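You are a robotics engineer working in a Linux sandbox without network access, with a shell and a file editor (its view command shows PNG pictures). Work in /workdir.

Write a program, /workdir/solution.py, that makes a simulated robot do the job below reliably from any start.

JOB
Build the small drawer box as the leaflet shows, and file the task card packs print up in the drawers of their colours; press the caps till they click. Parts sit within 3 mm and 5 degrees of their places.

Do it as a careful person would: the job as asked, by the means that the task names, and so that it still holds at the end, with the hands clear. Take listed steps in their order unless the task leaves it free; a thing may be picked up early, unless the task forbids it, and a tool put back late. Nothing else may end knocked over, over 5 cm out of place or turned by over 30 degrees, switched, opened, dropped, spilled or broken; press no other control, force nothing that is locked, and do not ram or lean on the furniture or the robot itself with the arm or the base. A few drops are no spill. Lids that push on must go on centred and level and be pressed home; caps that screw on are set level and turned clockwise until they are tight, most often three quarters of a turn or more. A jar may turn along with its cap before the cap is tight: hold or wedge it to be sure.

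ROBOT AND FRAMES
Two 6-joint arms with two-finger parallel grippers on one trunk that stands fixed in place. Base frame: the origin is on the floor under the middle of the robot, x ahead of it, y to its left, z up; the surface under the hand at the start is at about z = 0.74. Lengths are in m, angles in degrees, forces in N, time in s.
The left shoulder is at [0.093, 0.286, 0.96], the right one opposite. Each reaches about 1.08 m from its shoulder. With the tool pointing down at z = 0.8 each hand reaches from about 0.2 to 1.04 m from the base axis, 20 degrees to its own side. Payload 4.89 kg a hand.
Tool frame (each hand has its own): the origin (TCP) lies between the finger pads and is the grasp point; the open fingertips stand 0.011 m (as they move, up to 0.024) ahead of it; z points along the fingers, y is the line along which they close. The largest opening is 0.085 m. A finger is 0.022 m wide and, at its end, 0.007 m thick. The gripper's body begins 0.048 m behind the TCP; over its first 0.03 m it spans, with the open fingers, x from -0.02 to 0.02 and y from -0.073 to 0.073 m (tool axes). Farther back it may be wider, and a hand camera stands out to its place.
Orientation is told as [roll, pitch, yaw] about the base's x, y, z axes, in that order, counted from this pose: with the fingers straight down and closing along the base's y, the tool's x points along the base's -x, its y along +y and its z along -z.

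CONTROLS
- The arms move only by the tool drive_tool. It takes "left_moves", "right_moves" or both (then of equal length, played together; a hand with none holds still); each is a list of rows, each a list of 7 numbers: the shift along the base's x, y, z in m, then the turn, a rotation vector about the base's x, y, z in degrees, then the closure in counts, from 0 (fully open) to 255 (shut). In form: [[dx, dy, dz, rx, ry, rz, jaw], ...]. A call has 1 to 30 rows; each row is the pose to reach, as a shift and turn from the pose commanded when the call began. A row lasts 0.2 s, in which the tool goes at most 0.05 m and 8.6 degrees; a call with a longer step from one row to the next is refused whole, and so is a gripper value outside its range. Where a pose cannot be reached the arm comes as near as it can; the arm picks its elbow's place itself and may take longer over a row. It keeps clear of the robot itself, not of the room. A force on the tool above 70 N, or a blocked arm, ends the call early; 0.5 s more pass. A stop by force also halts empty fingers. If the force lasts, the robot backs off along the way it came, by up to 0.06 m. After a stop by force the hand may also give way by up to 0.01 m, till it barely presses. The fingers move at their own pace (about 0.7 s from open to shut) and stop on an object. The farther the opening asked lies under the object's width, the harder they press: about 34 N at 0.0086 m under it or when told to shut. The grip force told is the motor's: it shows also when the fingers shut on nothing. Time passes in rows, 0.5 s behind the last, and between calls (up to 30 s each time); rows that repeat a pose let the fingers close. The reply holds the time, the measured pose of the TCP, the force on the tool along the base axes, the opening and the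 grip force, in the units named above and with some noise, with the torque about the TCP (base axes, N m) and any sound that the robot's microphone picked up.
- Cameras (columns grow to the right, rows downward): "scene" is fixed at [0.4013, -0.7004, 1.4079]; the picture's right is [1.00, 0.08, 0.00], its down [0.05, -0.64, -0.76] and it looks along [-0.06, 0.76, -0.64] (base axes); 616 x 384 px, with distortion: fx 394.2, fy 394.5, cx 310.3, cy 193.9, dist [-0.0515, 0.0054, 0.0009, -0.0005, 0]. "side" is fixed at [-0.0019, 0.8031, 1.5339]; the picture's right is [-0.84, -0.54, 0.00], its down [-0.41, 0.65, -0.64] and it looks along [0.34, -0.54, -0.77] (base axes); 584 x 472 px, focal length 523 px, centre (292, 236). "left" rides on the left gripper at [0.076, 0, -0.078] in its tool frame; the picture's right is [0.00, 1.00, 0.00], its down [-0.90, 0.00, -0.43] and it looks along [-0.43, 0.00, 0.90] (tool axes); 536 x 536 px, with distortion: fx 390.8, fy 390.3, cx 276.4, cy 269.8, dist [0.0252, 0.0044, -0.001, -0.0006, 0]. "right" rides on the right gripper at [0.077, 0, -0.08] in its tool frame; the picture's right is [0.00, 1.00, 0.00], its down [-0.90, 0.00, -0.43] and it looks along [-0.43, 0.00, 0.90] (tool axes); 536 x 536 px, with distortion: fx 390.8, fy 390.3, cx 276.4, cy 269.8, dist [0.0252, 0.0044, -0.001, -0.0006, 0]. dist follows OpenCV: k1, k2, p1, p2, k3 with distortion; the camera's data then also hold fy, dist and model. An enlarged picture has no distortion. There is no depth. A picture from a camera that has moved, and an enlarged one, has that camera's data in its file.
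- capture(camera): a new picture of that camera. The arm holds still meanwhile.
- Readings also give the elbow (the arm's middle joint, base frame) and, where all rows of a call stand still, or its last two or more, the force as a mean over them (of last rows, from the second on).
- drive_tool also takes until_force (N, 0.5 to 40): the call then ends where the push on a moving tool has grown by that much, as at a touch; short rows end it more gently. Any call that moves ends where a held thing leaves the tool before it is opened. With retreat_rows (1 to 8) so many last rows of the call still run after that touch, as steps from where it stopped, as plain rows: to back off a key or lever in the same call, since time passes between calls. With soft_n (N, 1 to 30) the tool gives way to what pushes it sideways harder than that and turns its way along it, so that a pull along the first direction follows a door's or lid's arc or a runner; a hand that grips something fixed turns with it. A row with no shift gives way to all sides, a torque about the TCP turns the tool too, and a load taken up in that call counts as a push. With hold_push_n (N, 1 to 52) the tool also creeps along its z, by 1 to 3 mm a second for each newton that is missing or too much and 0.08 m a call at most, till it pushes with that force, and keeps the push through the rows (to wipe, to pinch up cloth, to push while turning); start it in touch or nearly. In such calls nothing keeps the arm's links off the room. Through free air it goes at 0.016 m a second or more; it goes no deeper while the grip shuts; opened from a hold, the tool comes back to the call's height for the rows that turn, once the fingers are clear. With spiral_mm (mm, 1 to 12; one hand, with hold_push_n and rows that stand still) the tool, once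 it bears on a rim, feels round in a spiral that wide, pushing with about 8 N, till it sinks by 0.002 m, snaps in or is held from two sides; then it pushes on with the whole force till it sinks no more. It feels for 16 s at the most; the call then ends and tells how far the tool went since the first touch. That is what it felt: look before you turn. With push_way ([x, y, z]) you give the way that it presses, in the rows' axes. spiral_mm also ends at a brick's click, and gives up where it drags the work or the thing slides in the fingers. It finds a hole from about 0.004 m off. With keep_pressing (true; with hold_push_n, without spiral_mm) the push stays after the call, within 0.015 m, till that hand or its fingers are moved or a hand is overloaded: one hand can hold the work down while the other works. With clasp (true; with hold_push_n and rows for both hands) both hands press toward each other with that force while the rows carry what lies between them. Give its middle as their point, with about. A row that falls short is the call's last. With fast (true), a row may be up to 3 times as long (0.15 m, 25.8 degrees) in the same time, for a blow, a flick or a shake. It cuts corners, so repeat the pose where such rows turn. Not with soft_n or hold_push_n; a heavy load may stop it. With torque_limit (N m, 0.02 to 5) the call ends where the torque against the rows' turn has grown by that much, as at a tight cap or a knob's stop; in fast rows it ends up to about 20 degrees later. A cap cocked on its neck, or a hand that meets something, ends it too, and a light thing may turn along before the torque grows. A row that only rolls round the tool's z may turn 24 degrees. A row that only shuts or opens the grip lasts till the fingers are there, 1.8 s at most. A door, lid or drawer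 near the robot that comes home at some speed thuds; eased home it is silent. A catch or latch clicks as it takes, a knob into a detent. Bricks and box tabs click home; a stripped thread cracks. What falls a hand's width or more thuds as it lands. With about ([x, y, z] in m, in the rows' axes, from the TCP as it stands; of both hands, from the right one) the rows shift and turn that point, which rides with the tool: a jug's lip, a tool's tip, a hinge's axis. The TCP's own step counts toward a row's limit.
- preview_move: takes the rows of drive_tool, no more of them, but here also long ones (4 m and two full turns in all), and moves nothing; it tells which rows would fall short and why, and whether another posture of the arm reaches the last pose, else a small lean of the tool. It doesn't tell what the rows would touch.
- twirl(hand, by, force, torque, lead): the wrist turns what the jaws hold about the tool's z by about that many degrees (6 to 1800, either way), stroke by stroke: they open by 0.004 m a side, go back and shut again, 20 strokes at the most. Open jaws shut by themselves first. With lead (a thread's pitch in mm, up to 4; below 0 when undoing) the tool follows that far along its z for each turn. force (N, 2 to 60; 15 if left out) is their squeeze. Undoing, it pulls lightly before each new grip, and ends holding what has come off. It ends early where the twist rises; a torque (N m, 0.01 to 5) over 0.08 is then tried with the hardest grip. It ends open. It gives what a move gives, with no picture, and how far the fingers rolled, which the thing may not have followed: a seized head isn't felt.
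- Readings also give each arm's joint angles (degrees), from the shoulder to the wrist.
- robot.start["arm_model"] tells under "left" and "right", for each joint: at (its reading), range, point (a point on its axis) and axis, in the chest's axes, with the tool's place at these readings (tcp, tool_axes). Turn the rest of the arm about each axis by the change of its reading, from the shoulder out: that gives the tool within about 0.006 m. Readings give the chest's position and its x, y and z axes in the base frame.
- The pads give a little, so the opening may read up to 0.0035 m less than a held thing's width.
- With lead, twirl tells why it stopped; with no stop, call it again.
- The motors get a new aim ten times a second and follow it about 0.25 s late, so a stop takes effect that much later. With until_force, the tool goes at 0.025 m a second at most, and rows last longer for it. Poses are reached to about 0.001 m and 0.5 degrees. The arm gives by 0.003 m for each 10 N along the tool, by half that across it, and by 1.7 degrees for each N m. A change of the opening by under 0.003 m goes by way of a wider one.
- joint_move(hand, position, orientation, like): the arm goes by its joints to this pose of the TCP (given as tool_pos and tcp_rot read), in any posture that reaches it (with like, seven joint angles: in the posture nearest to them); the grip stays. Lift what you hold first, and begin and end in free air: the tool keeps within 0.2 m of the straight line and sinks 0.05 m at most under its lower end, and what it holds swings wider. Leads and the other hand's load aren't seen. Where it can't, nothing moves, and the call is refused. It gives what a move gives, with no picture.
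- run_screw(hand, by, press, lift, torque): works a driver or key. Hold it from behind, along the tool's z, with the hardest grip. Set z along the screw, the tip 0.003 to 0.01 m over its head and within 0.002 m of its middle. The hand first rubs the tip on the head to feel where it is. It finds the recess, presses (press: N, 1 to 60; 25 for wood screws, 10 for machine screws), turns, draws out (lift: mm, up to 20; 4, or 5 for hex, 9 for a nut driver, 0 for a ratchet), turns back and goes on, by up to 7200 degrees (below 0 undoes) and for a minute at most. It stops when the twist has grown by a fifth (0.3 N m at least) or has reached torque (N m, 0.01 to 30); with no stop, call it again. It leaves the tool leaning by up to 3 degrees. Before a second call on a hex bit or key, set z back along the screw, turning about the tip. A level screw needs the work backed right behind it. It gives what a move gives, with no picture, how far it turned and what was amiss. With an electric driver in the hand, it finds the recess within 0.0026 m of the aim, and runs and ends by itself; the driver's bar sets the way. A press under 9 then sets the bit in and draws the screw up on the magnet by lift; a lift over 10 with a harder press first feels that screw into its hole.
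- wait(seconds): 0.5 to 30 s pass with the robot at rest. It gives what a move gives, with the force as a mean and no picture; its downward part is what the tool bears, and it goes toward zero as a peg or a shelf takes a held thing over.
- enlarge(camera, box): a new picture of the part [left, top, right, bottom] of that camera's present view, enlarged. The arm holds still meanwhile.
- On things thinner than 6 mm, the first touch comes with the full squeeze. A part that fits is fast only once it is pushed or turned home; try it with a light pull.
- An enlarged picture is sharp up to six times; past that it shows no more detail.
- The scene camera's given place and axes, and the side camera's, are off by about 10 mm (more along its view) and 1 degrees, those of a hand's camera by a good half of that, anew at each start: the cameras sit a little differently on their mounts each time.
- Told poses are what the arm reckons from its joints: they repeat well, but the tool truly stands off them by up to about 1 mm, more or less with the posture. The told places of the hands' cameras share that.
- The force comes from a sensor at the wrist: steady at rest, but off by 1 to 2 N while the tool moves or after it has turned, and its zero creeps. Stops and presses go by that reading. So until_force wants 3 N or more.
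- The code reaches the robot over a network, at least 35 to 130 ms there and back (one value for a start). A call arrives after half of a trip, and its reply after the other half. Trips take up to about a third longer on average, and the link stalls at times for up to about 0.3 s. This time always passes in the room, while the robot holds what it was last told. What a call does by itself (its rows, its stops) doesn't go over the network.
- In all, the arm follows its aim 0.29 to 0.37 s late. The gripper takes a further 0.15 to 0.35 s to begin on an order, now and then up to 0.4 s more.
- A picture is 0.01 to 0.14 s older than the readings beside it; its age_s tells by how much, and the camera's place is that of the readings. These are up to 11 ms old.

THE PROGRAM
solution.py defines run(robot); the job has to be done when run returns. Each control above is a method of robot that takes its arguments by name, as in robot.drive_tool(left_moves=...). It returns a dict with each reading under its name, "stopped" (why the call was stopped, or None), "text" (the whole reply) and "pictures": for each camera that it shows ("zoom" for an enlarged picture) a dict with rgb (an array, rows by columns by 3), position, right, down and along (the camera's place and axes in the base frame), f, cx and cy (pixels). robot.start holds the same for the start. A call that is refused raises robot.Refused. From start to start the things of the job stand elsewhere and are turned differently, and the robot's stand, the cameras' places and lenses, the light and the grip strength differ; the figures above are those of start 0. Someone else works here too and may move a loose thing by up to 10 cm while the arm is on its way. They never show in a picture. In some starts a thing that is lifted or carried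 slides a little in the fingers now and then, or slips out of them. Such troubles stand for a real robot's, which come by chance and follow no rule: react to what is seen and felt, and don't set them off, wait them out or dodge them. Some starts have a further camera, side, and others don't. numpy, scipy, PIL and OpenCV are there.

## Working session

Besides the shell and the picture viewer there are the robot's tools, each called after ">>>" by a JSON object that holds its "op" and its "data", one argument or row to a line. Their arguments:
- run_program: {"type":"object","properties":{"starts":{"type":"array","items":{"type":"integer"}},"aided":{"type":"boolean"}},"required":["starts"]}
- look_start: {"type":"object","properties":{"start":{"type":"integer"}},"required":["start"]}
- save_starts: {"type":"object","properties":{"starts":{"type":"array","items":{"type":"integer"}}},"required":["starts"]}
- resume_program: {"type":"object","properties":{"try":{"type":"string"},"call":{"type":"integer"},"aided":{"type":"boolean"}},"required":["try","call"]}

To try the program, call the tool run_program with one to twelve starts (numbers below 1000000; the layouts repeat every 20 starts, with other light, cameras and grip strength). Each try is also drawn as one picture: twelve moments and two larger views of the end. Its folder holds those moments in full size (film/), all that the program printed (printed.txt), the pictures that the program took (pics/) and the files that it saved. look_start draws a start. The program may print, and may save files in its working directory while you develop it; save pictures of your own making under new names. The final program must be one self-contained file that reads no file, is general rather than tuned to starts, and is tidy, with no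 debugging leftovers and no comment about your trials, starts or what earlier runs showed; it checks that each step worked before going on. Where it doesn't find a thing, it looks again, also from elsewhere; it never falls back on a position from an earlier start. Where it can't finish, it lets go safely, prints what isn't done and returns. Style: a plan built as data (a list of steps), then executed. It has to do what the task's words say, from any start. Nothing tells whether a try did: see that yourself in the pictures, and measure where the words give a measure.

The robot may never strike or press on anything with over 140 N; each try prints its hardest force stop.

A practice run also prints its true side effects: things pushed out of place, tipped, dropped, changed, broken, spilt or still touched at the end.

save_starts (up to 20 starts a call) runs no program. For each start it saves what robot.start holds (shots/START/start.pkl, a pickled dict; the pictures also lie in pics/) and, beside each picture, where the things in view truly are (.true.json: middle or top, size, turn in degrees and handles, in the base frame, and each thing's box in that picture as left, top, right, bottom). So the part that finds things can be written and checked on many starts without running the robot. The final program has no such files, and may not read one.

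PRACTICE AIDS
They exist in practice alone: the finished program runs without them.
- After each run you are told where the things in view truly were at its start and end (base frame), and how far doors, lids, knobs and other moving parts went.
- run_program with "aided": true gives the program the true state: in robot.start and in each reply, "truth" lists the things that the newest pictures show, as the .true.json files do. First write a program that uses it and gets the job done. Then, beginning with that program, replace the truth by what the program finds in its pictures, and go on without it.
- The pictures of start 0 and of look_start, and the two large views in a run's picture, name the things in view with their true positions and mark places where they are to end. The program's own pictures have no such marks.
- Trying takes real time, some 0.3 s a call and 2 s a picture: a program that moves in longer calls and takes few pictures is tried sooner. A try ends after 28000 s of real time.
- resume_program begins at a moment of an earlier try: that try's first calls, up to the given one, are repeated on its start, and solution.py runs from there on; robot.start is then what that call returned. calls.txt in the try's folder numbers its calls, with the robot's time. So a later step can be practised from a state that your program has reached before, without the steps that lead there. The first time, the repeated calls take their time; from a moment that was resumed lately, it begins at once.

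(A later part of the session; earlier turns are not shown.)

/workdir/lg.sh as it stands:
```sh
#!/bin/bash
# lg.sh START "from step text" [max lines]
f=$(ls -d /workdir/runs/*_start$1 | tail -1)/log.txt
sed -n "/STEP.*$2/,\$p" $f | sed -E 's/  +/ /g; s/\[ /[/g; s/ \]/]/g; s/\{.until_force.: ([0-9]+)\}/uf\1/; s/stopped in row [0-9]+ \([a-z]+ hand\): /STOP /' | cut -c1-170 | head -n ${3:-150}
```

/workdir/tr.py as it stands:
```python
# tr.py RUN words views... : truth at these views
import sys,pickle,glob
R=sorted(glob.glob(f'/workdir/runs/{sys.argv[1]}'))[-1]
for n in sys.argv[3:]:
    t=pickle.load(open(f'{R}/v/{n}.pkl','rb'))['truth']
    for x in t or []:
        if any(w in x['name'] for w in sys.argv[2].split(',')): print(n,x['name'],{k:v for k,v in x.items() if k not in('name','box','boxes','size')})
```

```bash
cd /workdir && ./lg.sh 2 "shut the yellow" 60 | tail -n +27 | grep -v route | head -24; echo; ./lg.sh 13 "file green pack 1" 40 | grep -v route; echo; ./lg.sh 3 "file pink pack 1" 60 | grep -v route | cut -c1-130 | sed -n 9,40p
```

```text
 fit301 check_seated drawer v[92, 94, 93] s=0.55 n=453 d=[-0.8 1. -1.4 4.2 -0.4 0.1] at [490.5 99.8 783.7]
 FAIL shut the yellow drawer : Setback('the yellow drawer is not to be seen in its place') ['shut_drawer:1732', 'check_seated:1533', 'lose:1318']
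STEP find what has moved t=1126 cpu=105 call=438
 fit302 find_again id drawer s=1.00 n=607 d=[0.4 7.3 -1.5 -0.6 -5.2 179.7] at [438.9 98.6 783.6] tilt 3
STEP start the yellow drawer on its runners t=1136 cpu=106 call=444
 fit310 sweep frame x1 s=0.92 n=1573 d=[-0.9 -0.4 0.6 -0.1 0.1 -0.] at [489.1 100. 740.8]
 fit311 close_look drawer v[99] s=0.81 n=196 d=[-0.1 -0.9 0. 0.5 -0.5 0.1] at [439.5 99.3 783.5]
 #456 approach l [479.3 122. 882.9] F[-1.7 -0.7 0.2] g22.0 
 #457 approach l [479.3 122.3 849.6] F[-1.1 -0.2 0.4] g22.0 
 #458 approach l [480.5 122. 831.5] F[-0.6 0.1 1.1] g22.4 uf8 STOP the force on the tool changed by as much as was asked; the c 
 #459 rise l [480. 122.3 896.6] F[-0.2 0. 0.1] g22.0 
 #460 rise l [480. 122.2 896.7] F[-0.3 0. 0.] g85.1 
 FAIL start the yellow drawer on its runners : Setback('the yellow drawer is not where it was seen') ['start_drawer:1645', 'fetch:1461', 'take:1305', 'lose:1318']
STEP find what has moved t=1161 cpu=108 call=460
 fit312 find_again id drawer s=0.99 n=608 d=[-0.3 8. -0.7 0. -4.9 179.7] at [439.3 100.1 784.3] tilt 3
STEP start the yellow drawer on its runners t=1170 cpu=109 call=466
 fit320 sweep frame x1 s=0.96 n=1482 d=[0.2 0.4 -0.2 -0.1 0. -0.] at [489.6 99.5 739.8]
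 fit321 close_look drawer v[104] s=0.84 n=189 d=[-0.5 0.7 -0.6 0.9 0.1 0.2] at [439. 99.4 783.6]
 #479 approach l [479.8 76.6 883.9] F[-0.3 1.6 3.6] g22.4 
 #480 approach l [480.1 76.4 849.6] F[-0.4 1.3 3.8] g22.4 
 #481 approach l [480.7 76.5 831.4] F[0.1 -0.2 0.2] g22.4 uf8 STOP the force on the tool changed by as much as was asked; the c 
 #482 rise l [479.9 77. 895.9] F[-0.5 0.1 -0.9] g22.4 
 #483 rise l [480. 76.9 896.] F[-0.8 0.1 -1.] g85.1 

STEP file green pack 1 t=738 cpu=95 call=247
 fit266 close_look id pack s=0.97 n=183 d=[-0.3 -0.2 -2.7 0.2 0.8 -0.2] at [423.1 25.1 743.] tilt 9
 #252 approach l [395.5 28.4 836.8] F[-2.6 -1.6 1.7] g47.3 
 #253 approach l [396. 27.8 799.5] F[-2.4 -1.7 1.3] g47.3 
 #254 approach l [396.2 28.8 769.7] F[-0.2 -0.1 0.7] g47.3 uf8 
 fit267 stays pack v[59] s=0.92 n=154 d=[0.1 -0.4 0.3 -0.1 -0.2 0.] at [423.5 25.3 743.3]
 #256 take l [396.2 28.7 769.9] F[0. -0.1 0.9] g39.9 
 #257 lift l [396. 28.6 799.5] F[0. 0.2 -0.6] g39.9 
 fit268 measure pack v[60] s=1.00 n=141 d=[0.1 -0. 0.6 0.4 -0.4 -0.1] at [420.1 -77.1 776.5]
 #261 lay_down l [399.5 -58.4 787.] F[1.4 1.3 -0.2] g39.9 
 #262 lay_down l [400.4 -59.2 772.7] F[-0.4 -0.2 0.1] g39.9 uf5 STOP the force on the tool changed by as much as was asked; the c 
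 #263 release l [400.4 -59.2 772.7] F[-0.2 0. -0.8] g53.6 
 #264 rise l [400.4 -58.9 837.3] F[0.5 -0.1 -0.5] g53.6 
 #265 rise l [400.4 -58.9 837.3] F[0.3 -0.2 -0.8] g85.2 
 fit269 close_look id pack s=1.00 n=188 d=[0.2 -1. -0.2 -0.1 0.1 -0.2] at [420.5 -77.5 745.8] tilt 0
 fit270 close_look id pack s=0.97 n=183 d=[0.7 0.9 -0.2 0.3 -0.1 0.3] at [420.3 -76.4 745.6] tilt 0
 #275 approach r [440.6 -96.5 841.3] F[0.1 1. -3.] g56.4 
 #276 approach r [440.1 -94. 798.7] F[-0.1 0.5 -2.7] g56.4 
 #277 approach r [440.3 -94.3 776.7] F[-0.3 0.1 0.1] g56.4 uf8 
 fit271 stays pack v[63] s=0.97 n=183 d=[0.1 -0.1 0.1 0.1 -0.1 -0.] at [420.5 -76.4 746.1]
 #279 take r [440.3 -94.3 776.7] F[0. -0.1 0.1] g39.9 
 #280 lift r [440. -94.2 806.3] F[0.1 0. -0.9] g39.9 
 fit272 measure pack v[64] s=0.99 n=143 d=[-0.2 -0.6 -1.4 -2.1 0.1 0.2] at [389.7 117.9 801.5]
 fit273 file_pack drawer v[64] s=0.85 n=152 d=[-3.4 2. -1.6 0.5 0.6 1.2] at [430.3 146.8 750.5]
 #285 file_pack r [412. 120.5 835.1] F[-0.6 -0.5 2.] g39.9 
 #286 file_pack r [412.5 120.2 828.4] F[0.4 0.2 -0.1] g39.9 uf6 
 #287 file_pack r [412.5 120.3 801.9] F[0. -0.9 1.] g39.9 uf4 
 #288 release r [412.5 120.2 801.8] F[-0.2 0. -0.3] g48.8 
 #289 rise r [412.3 120. 866.6] F[0.1 -0.2 -0.8] g48.8 
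 #290 rise r [412.2 120. 866.8] F[0.4 0. -0.5] g85.2 
 fit274 file_pack drawer v[65] s=0.92 n=333 d=[2.4 -2.6 1.6 -2.9 -0.4 0.6] at [427.7 144.3 752.]
 fit275 check_seated pack v[65] s=0.97 n=182 d=[-2.7 2.7 0.1 -0.2 0.1 -1.6] at [431.2 121.6 756.1]

 fit285 measure pack v[101] s=1.00 n=146 d=[0.1 0.1 -1.2 0. -0.2 0.2] at [376.2 -121.4 774.7]
 #474 lay_down r [375.6 -122.7 787.9] F[0.2 -0.6 -1.2] g40.0 
 #475 lay_down r [374.6 -122.1 773.8] F[0. 0.2 -0.2] g40.0 uf5 STOP the force on the tool changed by as much as was asked; the 
 #476 release r [374.6 -122.1 773.8] F[0.3 -0.2 -0.7] g53.6 
 #477 rise r [374.6 -122. 838.4] F[-0.3 -0.1 -0.8] g53.6 
 #478 rise r [374.7 -121.9 838.5] F[0.4 0. -0.8] g85.1 
 fit286 close_look id pack s=1.00 n=188 d=[-0.9 -0.2 -0. 0.2 -0. -0.2] at [374.9 -121.6 746.] tilt 0
 fit287 close_look id pack s=1.00 n=188 d=[0.1 0.1 -0.1 0.1 0.1 0.1] at [375.1 -121.6 745.9] tilt 0
 #484 approach r [355.3 -140.2 840.6] F[-0.1 0.5 0.1] g56.3 
 #485 approach r [355.3 -140.3 799.7] F[-0.2 0.5 0.1] g56.3 
 #486 approach r [355.7 -141. 776.2] F[0. -0.1 -0.2] g56.3 uf8 
 fit288 stays pack v[104] s=0.96 n=180 d=[0.2 -0. -0. 0.2 0. 0.1] at [375.2 -121.8 746.]
 #488 take r [355.7 -141. 776.3] F[0. 0. -0.4] g40.0 
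 #489 lift r [355.9 -141. 805.6] F[-0.4 -0.1 -0.9] g40.0 
 fit289 measure pack v[105] s=0.99 n=145 d=[-0.1 -0.3 -0.3 -0.4 -0.1 0.2] at [508.2 171.5 865.7]
 fit290 file_pack drawer v[105] s=0.89 n=121 d=[-2.4 2.4 -1.1 1.5 1.6 1.2] at [550.9 197.6 815.2]
 #493 file_pack r [529.9 170.5 898.1] F[0.7 -1.3 -2.] g40.0 
 #494 file_pack r [530.2 170.5 891.2] F[0.4 -0.2 -0.6] g40.0 uf6 
 #495 file_pack r [530.3 170.8 865.9] F[-0.6 -0.5 2.5] g40.0 uf4 
 #496 release r [530.1 170.5 865.4] F[-0.3 -0.7 2.8] g48.8 
 #497 rise r [529.8 170.7 929.3] F[-0.2 -0.2 -0.1] g48.8 
 #498 rise r [529.8 170.7 929.5] F[0.2 0.2 -0.3] g85.1 
 fit291 file_pack drawer v[106] s=0.95 n=338 d=[1.6 -0.8 1.5 -0.9 -1.3 -0.2] at [549.9 195.9 816.6]
 fit292 check_seated pack v[106] s=0.96 n=181 d=[-2.5 1.8 0.3 -0.1 0.1 -1.6] at [551.3 172.9 821.]
 fit293 check_seated drawer v[107, 108, 109] s=0.99 n=986 d=[0.8 -0.6 -0.1 -0.6 -0.1 -0.] at [549.4 195.1 816.4]
 fit294 check_seated pack v[107, 109, 108] s=0.92 n=643 d=[-2.4 1.8 0.4 0.5 -0.1 -1.6] at [550.8 172. 820.9]
 FAIL file pink pack 1 : Setback('the pink pack does not sit in its place') ['file_pack:1701', 'check_seated:1535']
STEP file pink pack 2 t=1297 cpu=97 call=511
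 fit295 close_look id pack s=1.00 n=188 d=[0.4 -0.1 -1.9 -0.9 -0. -0.1] at [482.2 -82.2 745.6] tilt 0
 #518 approach r [475.7 -109.3 841.7] F[-1.2 1.4 1.8] g56.3 
 #519 approach r [477.7 -108.5 799.6] F[-1.3 1.7 1.] g56.3 
 #520 approach r [477.3 -108.4 775.9] F[-0.4 -0.3 -0.2] g56.3 uf8 
```

```bash
cd /workdir && ./lg.sh 1 "slide in side panel 1" 130 | grep -v -E "route|feel_in" | cut -c1-140 | head -84
```

```text
STEP slide in side panel 1 t=422 cpu=71 call=103
 fit204 close_look side v[27] s=0.91 n=308 d=[-0.1 -0.3 0.4 -0. 0. -0.] at [485.1 -250. 746.1]
 #108 approach r [484.7 -251.7 937.7] F[-0.1 0.1 -2.3] g25.9 
 #109 approach r [484.7 -251.7 910.2] F[-0.3 -0.3 -2.6] g25.9 
 #110 approach r [485.5 -251.7 872.7] F[-0.2 0.1 0.5] g25.9 uf8 
 fit205 stays side v[28] s=0.90 n=304 d=[0.2 0.2 -0.3 -0. -0.1 0.1] at [484.8 -249.8 745.9]
 #112 take r [485.5 -251.7 872.8] F[-0.1 0.1 0.6] g6.7 
 #113 lift r [485.4 -251.7 902.7] F[-0.5 0.2 -0.7] g0.0 
STEP free the hands t=442 cpu=71 call=115
 #116 release r [485.4 -251.7 902.6] F[-0.5 0.2 -0.3] g14.1 
 #117 rise r [485.1 -252. 967.5] F[-0.4 0.1 -0.7] g14.1 
 #118 rise r [485.2 -252. 967.4] F[-0.1 0.1 -0.5] g85.1 
STEP find what has moved t=447 cpu=71 call=118
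 fit206 trace id side panel s=0.80 n=1276 d=[2.2 2.2 -11.2 1.1 -1. 0.3] at [486.1 -249. 745.7] tilt 4
 fit208 trace id side panel s=0.50 n=792 d=[1.6 0.4 -3. 0.2 -1.3 -0.] at [486.5 -249.8 766.] tilt 4
 fit210 trace id side panel s=0.41 n=667 d=[-0.9 1.5 3.9 1.4 -0.7 -0.1] at [486.4 -252.1 792.3] tilt 4
 agree 1.00
STEP slide in side panel 1 t=471 cpu=77 call=130
 fit212 close_look side v[33] s=0.86 n=350 d=[-0.1 0.5 0.7 0.2 0. -0.2] at [485.6 -249.2 746.4]
 #135 approach r [486. -259.9 937.3] F[-0.1 0. 0.5] g25.5 
 #136 approach r [486. -259. 910.3] F[-0.1 0.3 0.8] g25.5 
 #137 approach r [485.4 -259.1 872.6] F[-0.5 -0.4 -0.6] g25.5 uf8 
 fit213 stays side v[34] s=0.84 n=284 d=[0.2 -0.4 -0.2 -0.2 -0. 0.1] at [486.1 -249. 746.2]
 #139 take r [485.4 -259.1 872.7] F[-0.4 -0.4 -0.5] g6.7 
 #140 lift r [485.5 -259.2 902.8] F[-0.2 -0.4 -1.8] g6.7 
 fit214 measure side v[35] s=0.94 n=161 d=[0.4 -0.3 -1.1 0.2 -0. 0.7] at [469.9 -85.5 910.8]
 fit215 aim frame v[36] s=0.88 n=843 d=[-0.4 1.1 0.1 0.2 -0. 0.3] at [471.2 -1.6 740.]
 #146 fit_panel r [471.7 -58.5 1032.1] F[0.1 -0.5 1.2] g6.7 
 #151 fit_panel r [471.6 -58.6 883.8] F[-2.2 -0.2 0.4] g6.7 uf15 
 #152 fit_panel r [471.9 -58.5 878.8] F[-1.2 -0.6 -0.4] g6.7 uf6 STOP the force on the tool changed by as much as was asked; the 
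 #153 release r [472.8 -58.5 879.] F[0.3 -0.3 -0.4] g20.7 
 #154 rise r [471.9 -58.2 944.4] F[0.2 -0.5 -0.9] g20.7 
 #155 rise r [472. -58.2 943.7] F[0.1 -0.3 -0.6] g85.1 
 fit216 settle_flat side v[37] s=0.99 n=132 d=[-0.2 0.3 0. -0. -0. -0.4] at [471.2 -60.1 752.]
 SEAT slide in side panel 1 [58.5 0.3 12. -0. -0. -0.4]
STEP slide in side panel 2 t=540 cpu=79 call=156
 fit217 close_look side v[38] s=0.93 n=318 d=[-0.1 -0.1 0.2 -0. 0. -0.1] at [484.7 -169.8 746.]
 #162 approach r [484. -171.9 938.] F[0.4 -0.2 -3.1] g25.5 
 #163 approach r [485.2 -171. 909.9] F[0.4 -0.4 -2.9] g25.5 
 #164 approach r [485.1 -172. 872.9] F[-0.5 0. -0.2] g25.5 uf8 
 fit218 stays side v[39] s=0.86 n=289 d=[-0. -0.1 -0.1 -0.1 0. 0.1] at [484.9 -169.8 745.9]
 #166 take r [485. -172. 872.9] F[-0.1 0.4 -0.5] g6.7 
 #167 lift r [484.8 -172. 903.6] F[-0.3 -0.1 -1.2] g6.7 
 fit219 measure side v[40] s=0.92 n=158 d=[0.5 0.9 -1.1 0.6 -0.1 0.7] at [469.8 82.1 910.8]
 fit220 aim frame v[41] s=0.91 n=649 d=[0.2 -0.9 0. -0.1 0. -0.] at [469.9 -1.7 740.]
 #172 fit_panel r [469.9 54.3 1031.1] F[-0.3 -0.1 -1.] g6.7 
 #177 fit_panel r [469.9 55.1 884.4] F[0.3 2.7 1.1] g6.7 uf15 
 #178 fit_panel r [470.2 55.3 879.4] F[0.3 0.8 0.3] g6.7 uf6 STOP the force on the tool changed by as much as was asked; the 
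 #179 release r [470.2 55.3 879.4] F[0.3 0. -0.5] g20.7 
 #180 rise r [470. 55. 944.3] F[0.2 0. -1.] g20.7 
 #181 rise r [470.1 55. 944.4] F[0.2 0.2 -0.6] g85.1 
 fit221 settle_flat side v[42] s=0.77 n=119 d=[-0.2 -0.5 -0. 0. -0. -0.3] at [470.5 56.8 752.]
 SEAT slide in side panel 2 [-58.6 0.5 12. 0. 0. 179.7]
STEP start the green drawer on its runners t=602 cpu=80 call=182
 fit222 close_look id pack s=1.00 n=188 d=[1. 0.9 1.4 0.9 -2.5 0.5] at [261.2 33.9 739.7] tilt 0
 #190 approach l [260.9 33.3 829.1] F[1.4 1.1 0.5] g56.2 
 #191 approach l [261.3 34. 793.7] F[0.9 1.1 0.3] g56.2 
 #192 approach l [261.2 34.4 765.8] F[0.3 -0.1 0.9] g56.2 uf8 
 fit223 stays pack v[44] s=0.95 n=179 d=[0.4 -0.2 -0.3 0.2 0.2 0.1] at [261.5 33.6 739.7]
 #194 take l [261.1 34.4 766.] F[0.3 -0.3 0.2] g40.0 
 #195 lift l [261.3 34. 796.] F[-0.3 0.3 -0.8] g40.0 
 fit224 measure pack v[45] s=1.00 n=144 d=[-0. -0.1 0.2 0. -0.1 -0.5] at [335.8 -222.9 776.5]
 #199 lay_down l [334.7 -222.3 786.3] F[-0.3 0.2 0.1] g40.0 
 #200 lay_down l [335. -222.7 772.1] F[-0.2 -0.5 0.6] g40.0 uf5 STOP the force on the tool changed by as much as was asked; the c 
 #201 release l [335. -222.7 772.1] F[-0.6 -0.3 -0.1] g54.0 
 #202 rise l [334.9 -222.5 837.2] F[0.2 -0.8 -0.3] g54.0 
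 #203 rise l [334.8 -222.4 837.3] F[-0.2 -0.3 -0.4] g84.7 
 fit225 close_look id pack s=0.98 n=185 d=[-0.4 -0.4 -0.3 -0.1 0. 0.2] at [335.1 -223.2 745.7] tilt 0
 fit226 sweep frame x1 s=0.97 n=1634 d=[-1.8 0.1 0.3 -0.1 0.1 0.2] at [470.2 0. 740.3]
 fit227 close_look drawer v[49] s=0.82 n=244 d=[-0.4 -0.5 -0.5 0. 0. -0.1] at [424.7 181.4 745.5]
 #216 approach l [382.8 198.5 843.9] F[-0.2 0.4 0.3] g22.6 
 #217 approach l [382.1 198.1 809.1] F[-0.4 0.2 0.6] g22.6 
 #218 approach l [382.5 199.5 778.4] F[-0.1 -0.2 0.3] g22.6 uf8 
 fit228 stays drawer v[50] s=0.99 n=138 d=[-0.4 0.1 -0.6 -0.2 1.4 -0.] at [424.8 181.8 745.4]
 #220 take l [383.1 199.4 778.6] F[0. -0.1 0.1] g3.0 
 #221 lift l [383. 199.6 808.2] F[0.1 0.5 -0.4] g3.0 
 fit229 measure drawer v[51] s=1.00 n=59 d=[1.2 -0.2 -0.1 -0.2 1. -0.2] at [348.9 -2.2 764.3]
 #225 start_drawer l [329.4 21.6 794.1] F[0.2 0.5 -0.1] g3.0 
 #226 start_drawer l [369. 18.1 786.] F[-6.1 0.2 3.4] g3.7 uf14 
 fit230 stays frame v[52] s=0.24 n=20 d=[-1.4 0.2 0. -0. -0.5 1.] at [470.6 1.2 740.]
 #228 start_drawer l [308. 17.7 785.1] F[0. -0.4 -0.8] g3.0 
 FAIL start the green drawer on its runners : Setback('the frame has caught the green drawer at its opening') ['start_drawer:1657', 'lose:13
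STEP free the hands t=712 cpu=84 call=228
 #231 put_back l [383.7 199. 779.6] F[-0.5 1.4 3.4] g3.0 uf8 
```

```bash
cd /workdir && ./lg.sh 1 "free the hands t=712" 400 | grep -v -E "route|feel_in|approach|rise|release|take|lift|close_look|stays (pack|drawer)" | cut -c1-140 | head -90; for s in 2 3 5 8 13; do echo == $s; grep -E "start_drawer .*until|stays frame" runs/027_start$s/log.txt | sed -E 's/  +/ /g' | cut -c1-110; done
```

```text
STEP free the hands t=712 cpu=84 call=228
 #231 put_back l [383.7 199. 779.6] F[-0.5 1.4 3.4] g3.0 uf8 
STEP find what has moved t=730 cpu=84 call=234
 fit307 sweep frame x79 s=0.84 n=2449 d=[-3.8 25.4 0.2 -0.1 0. 3.4] at [495.8 3.7 740.2]
 fit310 trace id drawer s=0.73 n=1196 d=[-0.9 -0.1 -6.3 -1.6 3.7 0.6] at [425.5 180.3 744.8] tilt 2
 fit318 trace id drawer s=0.73 n=1193 d=[2.1 -1.2 -7.1 -4.2 -6.3 0.1] at [425.6 180.3 744.7] tilt 1
 fit326 trace id drawer s=0.73 n=1193 d=[0.7 -4. -6.1 -10.9 -1.2 0.7] at [425.6 180.3 744.8] tilt 1
 agree 1.00
 agree 1.00
 agree 1.00
STEP start the green drawer on its runners t=836 cpu=121 call=258
 fit334 sweep frame x1 s=0.79 n=1301 d=[-0.2 -0.7 -0.1 -0.1 0.1 0.] at [495. 3.9 740.1]
 agree 0.94
 agree 1.00
 fit337 measure drawer v[65] s=0.87 n=123 d=[-0.6 0.2 -1.4 0. 1.4 -0.2] at [374.5 -4.2 763.1]
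 #279 start_drawer l [356.9 -28.3 794.] F[-0.6 -0.3 -0.8] g3.0 
 #280 start_drawer l [396.4 -20.4 784.9] F[-0.3 0. -0.5] g3.0 uf14 
 fit338 stays frame v[66] s=1.00 n=15 d=[0.3 0.2 0.2 -0.7 0.2 -0.1] at [495.5 3.5 740.2]
 fit339 sweep frame x1 s=0.97 n=800 d=[0.3 0.6 0.9 0. -0. -0.] at [495.9 3.5 740.9]
 fit340 start_drawer drawer v[67, 68] s=0.97 n=656 d=[-1.1 -0.4 1. 1.1 0.3 -0.] at [437.5 0.7 753.]
 SEAT start the green drawer on its runners [-1.1 -58.4 13. 3.1 0.3 0.]
STEP file green pack 1 t=909 cpu=124 call=290
STEP free the hands t=945 cpu=130 call=305
STEP find what has moved t=949 cpu=130 call=308
 fit343 trace id pack s=0.90 n=913 d=[-0.9 1.6 -3.5 6.9 3.4 -1.2] at [292.8 -337.9 746.2] tilt 1
 fit344 trace id pack s=0.94 n=928 d=[1.6 1.9 -4.7 8.4 -8.1 0.] at [292.9 -337.5 746.2] tilt 2
 fit345 trace id pack s=0.94 n=929 d=[3.6 2.1 -3.7 7.2 -16.6 -0.5] at [292.9 -337.5 746.2] tilt 2
STEP file green pack 1 t=970 cpu=133 call=320
 fit348 measure pack v[77] s=1.00 n=149 d=[0. 0.2 -0. -0.1 -0.1 0.2] at [443.2 -402.2 775.6]
 #334 lay_down r [446.7 -401.5 787.5] F[0.2 -0.2 -0.2] g40.0 
 #335 lay_down r [448.1 -402.6 773.2] F[0.1 0. 2.7] g40.0 uf5 
 fit352 measure pack v[81] s=0.99 n=141 d=[0.1 -0.1 0.6 -0.2 -0.1 0.] at [401.7 -27.6 803.8]
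 fit353 file_pack drawer v[81] s=0.83 n=137 d=[0.4 1.1 -2.6 0.3 0.1 0.1] at [438.8 0.4 750.4]
 #354 file_pack r [420.7 -26.6 833.9] F[0. 0.2 -0.4] g40.0 
 #355 file_pack r [421.5 -26.7 828.8] F[0.6 0.2 0.3] g40.0 uf6 
 #356 file_pack r [421.4 -26.4 801.8] F[-0.3 0. 2.8] g40.0 uf4 
 fit354 file_pack drawer v[82] s=0.92 n=326 d=[2.9 -1.8 1.1 -3.3 -0.4 0.2] at [437.1 -2.6 751.4]
 fit355 check_seated pack v[82] s=0.97 n=183 d=[-2.3 2.4 0.1 -0.2 -0. -1.6] at [441.1 -25.6 755.5]
 fit356 check_seated drawer v[85, 84, 83] s=0.98 n=857 d=[-0.5 -0.6 -0. -0.4 -0.1 0.] at [436.5 -2.1 751.3]
 fit357 check_seated pack v[83, 85, 84] s=0.97 n=554 d=[-2.2 2.3 0.3 0.3 0.1 -1.7] at [440.5 -25.2 755.6]
 FAIL file green pack 1 : Setback('the green pack does not sit in its place') ['file_pack:1701', 'check_seated:1535']
STEP file green pack 1 t=1063 cpu=140 call=369
 FAIL file green pack 1 : Setback('the green pack is out of reach') ['file_pack:1681', 'fetch:1467', 'lay_aside:1451', 'lose:1318']
STEP find what has moved t=1072 cpu=149 call=369
 fit358 find_again id pack s=0.99 n=454 d=[-1.5 2.5 0.3 0.1 -1.8 -1.5] at [440.7 -25.9 755.7] tilt 2
STEP file green pack 1 t=1088 cpu=149 call=375
 FAIL file green pack 1 : Setback('the green pack is out of reach') ['file_pack:1681', 'fetch:1467', 'lay_aside:1451', 'lose:1318']
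STEP find what has moved t=1100 cpu=161 call=375
 fit359 find_again id pack s=1.00 n=357 d=[-1.9 2. 1.6 -0.7 -0.1 -1.6] at [440.2 -25.5 757.] tilt 1
STEP file green pack 1 t=1117 cpu=162 call=381
 FAIL file green pack 1 : Setback('the green pack is out of reach') ['file_pack:1681', 'fetch:1467', 'lay_aside:1451', 'lose:1318']
STEP find what has moved t=1129 cpu=173 call=381
 fit360 find_again id pack s=1.00 n=325 d=[-1.8 2.4 0. 0.1 -0.1 -1.7] at [440.6 -25.6 755.4] tilt 0
STEP file green pack 2 t=1146 cpu=174 call=387
 fit363 measure pack v[94] s=1.00 n=143 d=[-0. -0.2 0.3 -0.2 0.1 0.] at [399.5 20.6 803.8]
 fit364 file_pack drawer v[94] s=0.94 n=166 d=[0.4 0.9 0.2 0.3 0.4 0.2] at [437.4 -2.5 751.6]
 #405 file_pack r [414.1 20.9 838.4] F[-0.5 1. 2.1] g40.0 
 #406 file_pack r [414.6 20.9 831.1] F[0.1 -0.2 -0.2] g40.0 uf6 
 #407 file_pack r [414.6 21.2 804.1] F[0. -0.3 -0.3] g40.0 uf4 
 fit365 file_pack drawer v[95] s=0.91 n=330 d=[0.2 -0.1 -0.2 0.1 -0.6 -0.2] at [437.4 -2.7 751.4]
 fit366 check_seated pack v[95] s=0.98 n=160 d=[-0.6 2. 0.3 -0.1 0.1 -0.7] at [437.5 23.5 755.6]
 SEAT file green pack 2 [-26.1 2. 4.3 -0.1 0.1 -0.7]
STEP shut the green drawer t=1207 cpu=175 call=411
 fit367 sweep frame x1 s=0.92 n=1327 d=[1.1 -0.8 0.2 -0.1 0. -0.2] at [495.2 2.3 740.2]
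 #421 shut_drawer r [357.4 -6.9 821.5] F[0. -0.3 1.8] g36.3 
 #422 shut_drawer r [358.4 -6.2 782.3] F[-0.1 -0.4 2.] g36.3 
 #423 shut_drawer r [431.2 -1.6 782.5] F[-1. 0.1 -0.3] g36.3 uf5 
 #424 shut_drawer r [419.1 -2.5 781.7] F[0. 0.6 -0.1] g36.3 
 fit368 shut_drawer drawer v[98] s=0.78 n=174 d=[-1.2 0.4 -2. 0. 3.9 0.4] at [495.1 3.5 750.]
 #426 shut_drawer r [401.3 -2.9 781.7] F[-0.1 0.2 -0.3] g36.3 
 fit369 check_seated frame v[100, 99, 101] s=0.95 n=1647 d=[-1.3 1.7 -0. 0.2 0.1 0.2] at [496.9 3.7 740.]
 fit370 check_seated drawer v[100, 99, 101] s=0.96 n=742 d=[0. -0.9 0.1 0.4 -0. 0.2] at [496. 3.6 752.1]
 SEAT shut the green drawer [0. -0.9 12.1 0.4 -0. 0.2]
STEP start the yellow drawer on its runners t=1263 cpu=178 call=440
 fit371 sweep frame x1 s=0.94 n=1450 d=[-0.1 0.1 -0.2 0. 0. 0.1] at [497. 3.8 739.8]
 agree 0.98
 fit374 measure drawer v[106] s=0.93 n=110 d=[-0.3 0.2 -1.3 -0. 0.3 -0.1] at [375.3 -4.1 795.4]
 #462 start_drawer l [350.5 -12.9 809.6] F[3.1 -1.3 -0.9] g3.0 
 #463 start_drawer l [397.8 -15.1 817.1] F[0.5 -0.3 -0.7] g3.0 uf14 
 fit375 stays frame v[107] s=0.90 n=35 d=[-0.4 -0.9 -0.2 -0.1 -0.1 -0.2] at [495.8 3.9 739.8]
 fit376 sweep frame x1 s=0.92 n=1026 d=[-0.1 -0.8 -0.1 -0. -0. -0.2] at [496. 3.6 739.9]
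 fit377 start_drawer drawer v[108, 109] s=0.97 n=588 d=[0.2 0.9 -2.1 1.6 0.2 0.] at [439.1 -0.2 782.9]
 SEAT start the yellow drawer on its runners [0.2 -57.1 42.9 3.6 0.2 0.]
STEP file yellow pack 1 t=1330 cpu=180 call=473
 fit380 measure pack v[112] s=0.99 n=143 d=[-0. -0.1 0.4 -0.4 -0.2 0.1] at [403. -28.9 833.3]
 fit381 file_pack drawer v[112] s=0.96 n=157 d=[1.1 0.6 0.3 0.9 -0.2 -0.1] at [439.7 -1.2 783.3]
 #490 file_pack r [420.9 -27.2 867.2] F[-0.4 -1.1 -3.] g40.0 
 #491 file_pack r [421.2 -28.1 861.] F[0.4 -0.3 -0.3] g40.0 uf6 
 #492 file_pack r [420.9 -28. 833.6] F[0.3 0.3 0.7] g40.0 uf4 
 fit382 file_pack drawer v[113] s=0.93 n=329 d=[0. -0.4 0.2 0.1 0.1 0.2] at [439.2 -1.3 783.4]
== 2
 fit231 stays frame v[25] s=0.81 n=404 d=[ 0.1 0.1 -0.2 -0. -0. -0.1] at [472.5 88.5 739.3]
 #218 start_drawer l [388.5 116.7 784.8] F[-0.5 -0.1 -0.3] g2.9 {'until_force': 14} 
 fit254 stays frame v[50] s=0.90 n=70 d=[-0.1 1.2 -0.2 0.4 0.2 -0. ] at [489.8 99.2 739.8]
 #327 start_drawer l [388.3 123.2 817.2] F[-0.3 0.1 -0.7] g2.9 {'until_force': 14} 
 fit277 stays frame v[72] s=0.82 n=94 d=[ 1. 1. -0.8 0.7 -0.4 0.1] at [490.5 98.6 739.2]
== 3
 fit197 stays frame v[17] s=0.85 n=417 d=[-0.4 0.3 -0.3 -0. 0.1 -0. ] at [507.8 184.8 739.4]
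 #189 start_drawer l [506.1 213.2 785.7] F[-0.2 0. 0. ] g2.9 {'until_force': 14} 
 fit220 stays frame v[42] s=0.84 n=62 d=[ 0.2 1.2 -0.3 0.4 -0. -0.2] at [607.7 194.4 739.7]
 #300 start_drawer l [505.9 173.8 817.6] F[-0.6 0.7 -1.3] g2.9 {'until_force': 14} 
 fit243 stays frame v[64] s=1.00 n=64 d=[-0.1 1.2 -0. 1.2 -0.1 -0.2] at [607.4 195.1 740. ]
 #448 start_drawer l [506.3 219.8 850.4] F[-0.9 2.8 -0.1] g2.9 {'until_force': 14} 
 fit280 stays frame v[96] s=0.85 n=152 d=[ 0.7 0.8 -1. 0.4 -0.3 -0.2] at [607.2 194.3 739. ]
 #592 start_drawer l [509.9 219.5 883.5] F[-1.4 1.1 -1.8] g2.9 {'until_force': 14} 
 #593 start_drawer l [559.2 218.5 883.1] F[ 0. -0.3 1.1] g2.9 {'until_force': 14} 
 fit311 stays frame v[127] s=0.82 n=311 d=[-0.2 -0. 0.9 0.1 -0.1 -0.1] at [606.4 195.1 740.9]
== 5
 fit214 stays frame v[23] s=0.86 n=430 d=[ 0.1 0.3 -0.3 -0.1 -0. -0. ] at [437.9 85.7 739.3]
 #210 start_drawer l [417.2 113.5 784.9] F[-0.1 -0.1 -0.2] g2.6 {'until_force': 14} 
 fit237 stays frame v[48] s=0.83 n=69 d=[ 0. 1.5 -0.4 0.7 -0.1 0.2] at [518.7 95.8 739.6]
 #316 start_drawer l [416.7 79.4 817.4] F[ 0. 1.1 -0.5] g2.6 {'until_force': 14} 
 fit260 stays frame v[70] s=0.98 n=150 d=[-0.2 1. -0.3 0.2 -0. -0.7] at [517.9 96.5 739.7]
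== 8
 fit211 stays frame v[27] s=0.93 n=457 d=[-0.3 -0.2 0.2 -0.1 0. 0. ] at [630.9 155.9 739.4]
 #302 start_drawer l [469.2 192.8 785.4] F[-6.1 0.2 4.7] g3.6 {'until_force': 14} 
 fit268 stays frame v[60] s=0.22 n=17 d=[-0.5 -0.3 -0. 0. 0.1 2.5] at [571.3 176.2 740. ]
 #375 start_drawer l [493.7 149.4 787.9] F[-0.5 0. -1.2] g2.8 {'until_force': 14} 
 fit400 stays frame v[78] s=0.94 n=15 d=[ 0.1 0.5 -0. 0.3 -0.1 0.4] at [592.4 181.2 740. ]
 #521 start_drawer l [489.4 190.5 819.2] F[-1. -3. -1.1] g3.2 {'until_force': 14} 
 fit451 stays frame v[109] s=0.97 n=58 d=[ 0.3 4.1 0. -0.8 0.6 1.8] at [596.3 181.4 740. ]
== 13
 fit214 stays frame v[23] s=0.78 n=400 d=[ 0.1 0.4 -0.3 0. -0.1 -0. ] at [528.1 154.5 739.6]
 #237 start_drawer l [386.3 125.8 787. ] F[-0.7 0.4 -1.6] g2.7 {'until_force': 14} 
 fit263 stays frame v[55] s=0.77 n=40 d=[-0.9 1.4 -0. -0.4 0.3 -0.7] at [488.1 144.2 740. ]
```

View /workdir/runs/027_start1/film.png

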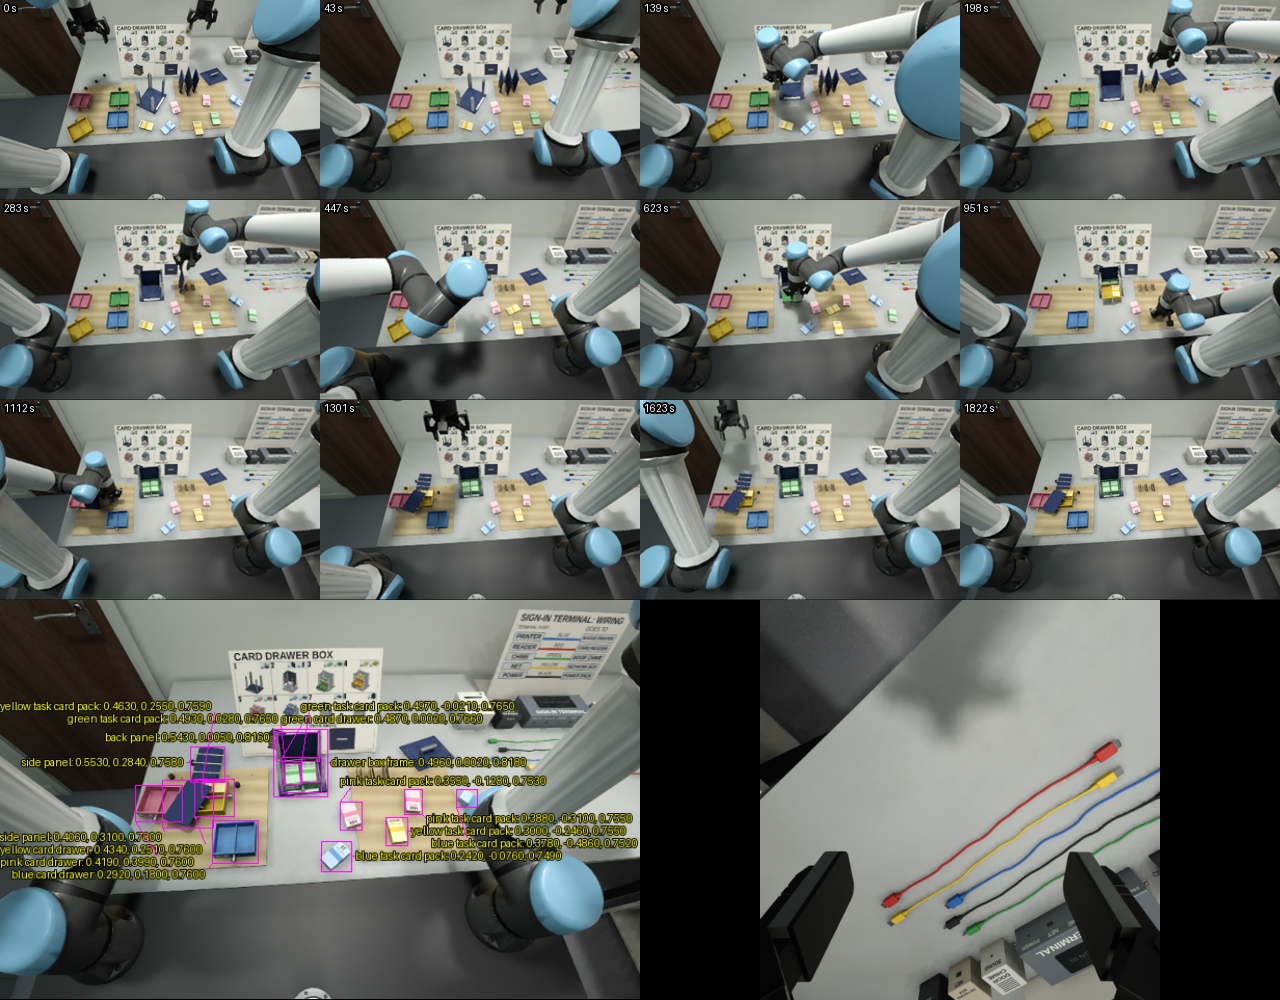

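```bash
cd /workdir && python3 tr.py 027_start1 "green card drawer,frame" 50 51 52 65 66| cut -c1-150; grep -E "fit26[2-8] |#30[0-2] " runs/027_start8/log.txt | sed -E 's/  +/ /g' | cut -c1-130;  python3 tr.py 027_start8 "green card drawer,frame" 58 59 60| cut -c1-150;  S=530 python3 sf.py 027_start1 229 230 338; ./lg.sh 1 "file yellow pack 2" 30 | grep -v route | sed -n 8,22p | cut -c1-140
```

```text
50 drawer box frame {'centre': [0.47, -0.002, 0.818], 'yaw': -90.0, 'tilt': 0, 'foot_top_z': [0.74, 0.896]}
50 green card drawer {'centre': [0.416, 0.18, 0.76], 'yaw': -90.0, 'tilt': 0, 'foot_top_z': [0.746, 0.774]}
51 drawer box frame {'centre': [0.47, -0.002, 0.818], 'yaw': -90.0, 'tilt': 0, 'foot_top_z': [0.74, 0.896]}
51 green card drawer {'centre': [0.34, -0.002, 0.776], 'yaw': -90.0, 'tilt': 4, 'foot_top_z': [0.759, 0.794]}
52 drawer box frame {'centre': [0.496, 0.002, 0.818], 'yaw': -86.0, 'tilt': 0, 'foot_top_z': [0.74, 0.896]}
52 green card drawer {'centre': [0.402, -0.002, 0.767], 'yaw': -92.0, 'tilt': 2, 'foot_top_z': [0.75, 0.783]}
65 drawer box frame {'centre': [0.496, 0.002, 0.818], 'yaw': -86.0, 'tilt': 0, 'foot_top_z': [0.74, 0.896]}
65 green card drawer {'centre': [0.366, -0.006, 0.778], 'yaw': -87.0, 'tilt': 0, 'foot_top_z': [0.764, 0.792]}
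66 drawer box frame {'centre': [0.496, 0.002, 0.818], 'yaw': -86.0, 'tilt': 0, 'foot_top_z': [0.74, 0.896]}
66 green card drawer {'centre': [0.429, -0.001, 0.766], 'yaw': -86.0, 'tilt': 0, 'foot_top_z': [0.752, 0.78]}
 fit262 aim frame v[53] s=0.95 n=701 d=[ 0. 0.6 0.7 -0. 0.1 -0.1] at [571.2 176.2 740. ]
 fit263 settle_flat side v[54] s=0.88 n=135 d=[-0.2 0.5 -0. -0. -0. -0.5] at [571.1 234.5 752. ]
 fit264 sweep frame x1 s=0.96 n=1345 d=[ 0.1 0.3 -0.4 0. 0.1 0.1] at [571.6 175.8 739.6]
 fit265 close_look drawer v[57] s=0.82 n=245 d=[ 0.2 0. -0.8 0.5 -0.5 -0. ] at [574.7 379.8 745.3]
 fit266 stays drawer v[58] s=0.92 n=121 d=[-0.8 -0. -0.9 0.2 1.3 -0.1] at [574.6 380.6 745.1]
 fit267 measure drawer v[59] s=1.00 n=57 d=[ 0.5 -0.1 0.1 -0.1 0.6 0. ] at [449.5 175.8 764.1]
 #301 start_drawer l [432.5 199.1 793.9] F[ 0.3 0.3 -1.2] g2.8 
 #302 start_drawer l [469.2 192.8 785.4] F[-6.1 0.2 4.7] g3.6 {'until_force': 14} 
 fit268 stays frame v[60] s=0.22 n=17 d=[-0.5 -0.3 -0. 0. 0.1 2.5] at [571.3 176.2 740. ]
58 drawer box frame {'centre': [0.571, 0.176, 0.818], 'yaw': -90.0, 'tilt': 0, 'foot_top_z': [0.74, 0.896]}
58 green card drawer {'centre': [0.566, 0.38, 0.76], 'yaw': -90.0, 'tilt': 0, 'foot_top_z': [0.746, 0.774]}
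59 drawer box frame {'centre': [0.571, 0.176, 0.818], 'yaw': -90.0, 'tilt': 0, 'foot_top_z': [0.74, 0.896]}
59 green card drawer {'centre': [0.441, 0.176, 0.777], 'yaw': -90.0, 'tilt': 3, 'foot_top_z': [0.76, 0.793]}
60 drawer box frame {'centre': [0.592, 0.181, 0.818], 'yaw': -83.0, 'tilt': 0, 'foot_top_z': [0.74, 0.896]}
60 green card drawer {'centre': [0.502, 0.174, 0.767], 'yaw': -92.0, 'tilt': 2, 'foot_top_z': [0.75, 0.783]}
 #506 lift r [232.5 -230. 802.8] F[0.2 -0.4 -1.1] g40.0 
 fit386 measure pack v[116] s=0.99 n=148 d=[0. 0. -0.3 0.5 -0.1 0.] at [299.9 -246.8 775.2]
 #510 lay_down r [304.6 -246.4 787.7] F[-0.1 -0.3 -0.7] g40.0 
 #511 lay_down r [305.1 -245.9 773.] F[0.5 0. 0.8] g40.0 uf5 STOP the force on the tool changed by as much as was asked; the 
 #512 release r [305.1 -245.9 773.] F[0.3 -0.2 0.3] g54.0 
 #513 rise r [304.6 -246.1 838.5] F[0.1 0.3 -0.8] g54.0 
 #514 rise r [304.7 -246.1 838.5] F[0.4 0. -0.6] g84.7 
 fit387 close_look id pack s=0.99 n=186 d=[-0.3 0.5 -0.2 -0.1 -0. 0.4] at [300.1 -246.2 745.8] tilt 0
 fit388 close_look id pack s=0.99 n=186 d=[-0.2 -0.1 -0.2 0. 0.2 -0.] at [300. -246. 745.6] tilt 0
 #520 approach r [287.8 -246.9 839.7] F[0.4 -0.1 -0.4] g55.9 
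 #521 approach r [286.5 -246.6 799.6] F[0.3 -0.5 -0.1] g55.9 
 #522 approach r [287. -246.5 775.2] F[-0.4 -0.1 0.3] g55.9 uf8 
 fit389 stays pack v[119] s=0.93 n=175 d=[0. 0. -0.1 0.1 0. -0.1] at [300. -246.1 745.9]
 #524 take r [286.6 -246.6 775.2] F[-0.2 0.6 0.5] g40.0 
 #525 lift r [286.7 -246.9 805.] F[0. 0.4 -0.7] g40.0 Traceback (most recent call last):
  File "/workdir/sf.py", line 29, in <module>
    else: f=getfit(R,int(a)); ims+=[show(v,f,S=S,label='f'+a) for v in f['views']]
            ~~~~~~^^^^^^^^^^
  File "/workdir/sf.py", line 11, in getfit
    f=pickle.load(open(f'{R}/v/f{k}.pkl','rb')); f['views']=[getview(R,n) for n in f['views']]
                  ~~~~^^^^^^^^^^^^^^^^^^^^^^^^
FileNotFoundError: [Errno 2] No such file or directory: '/workdir/runs/027_start13/v/f338.pkl'
```

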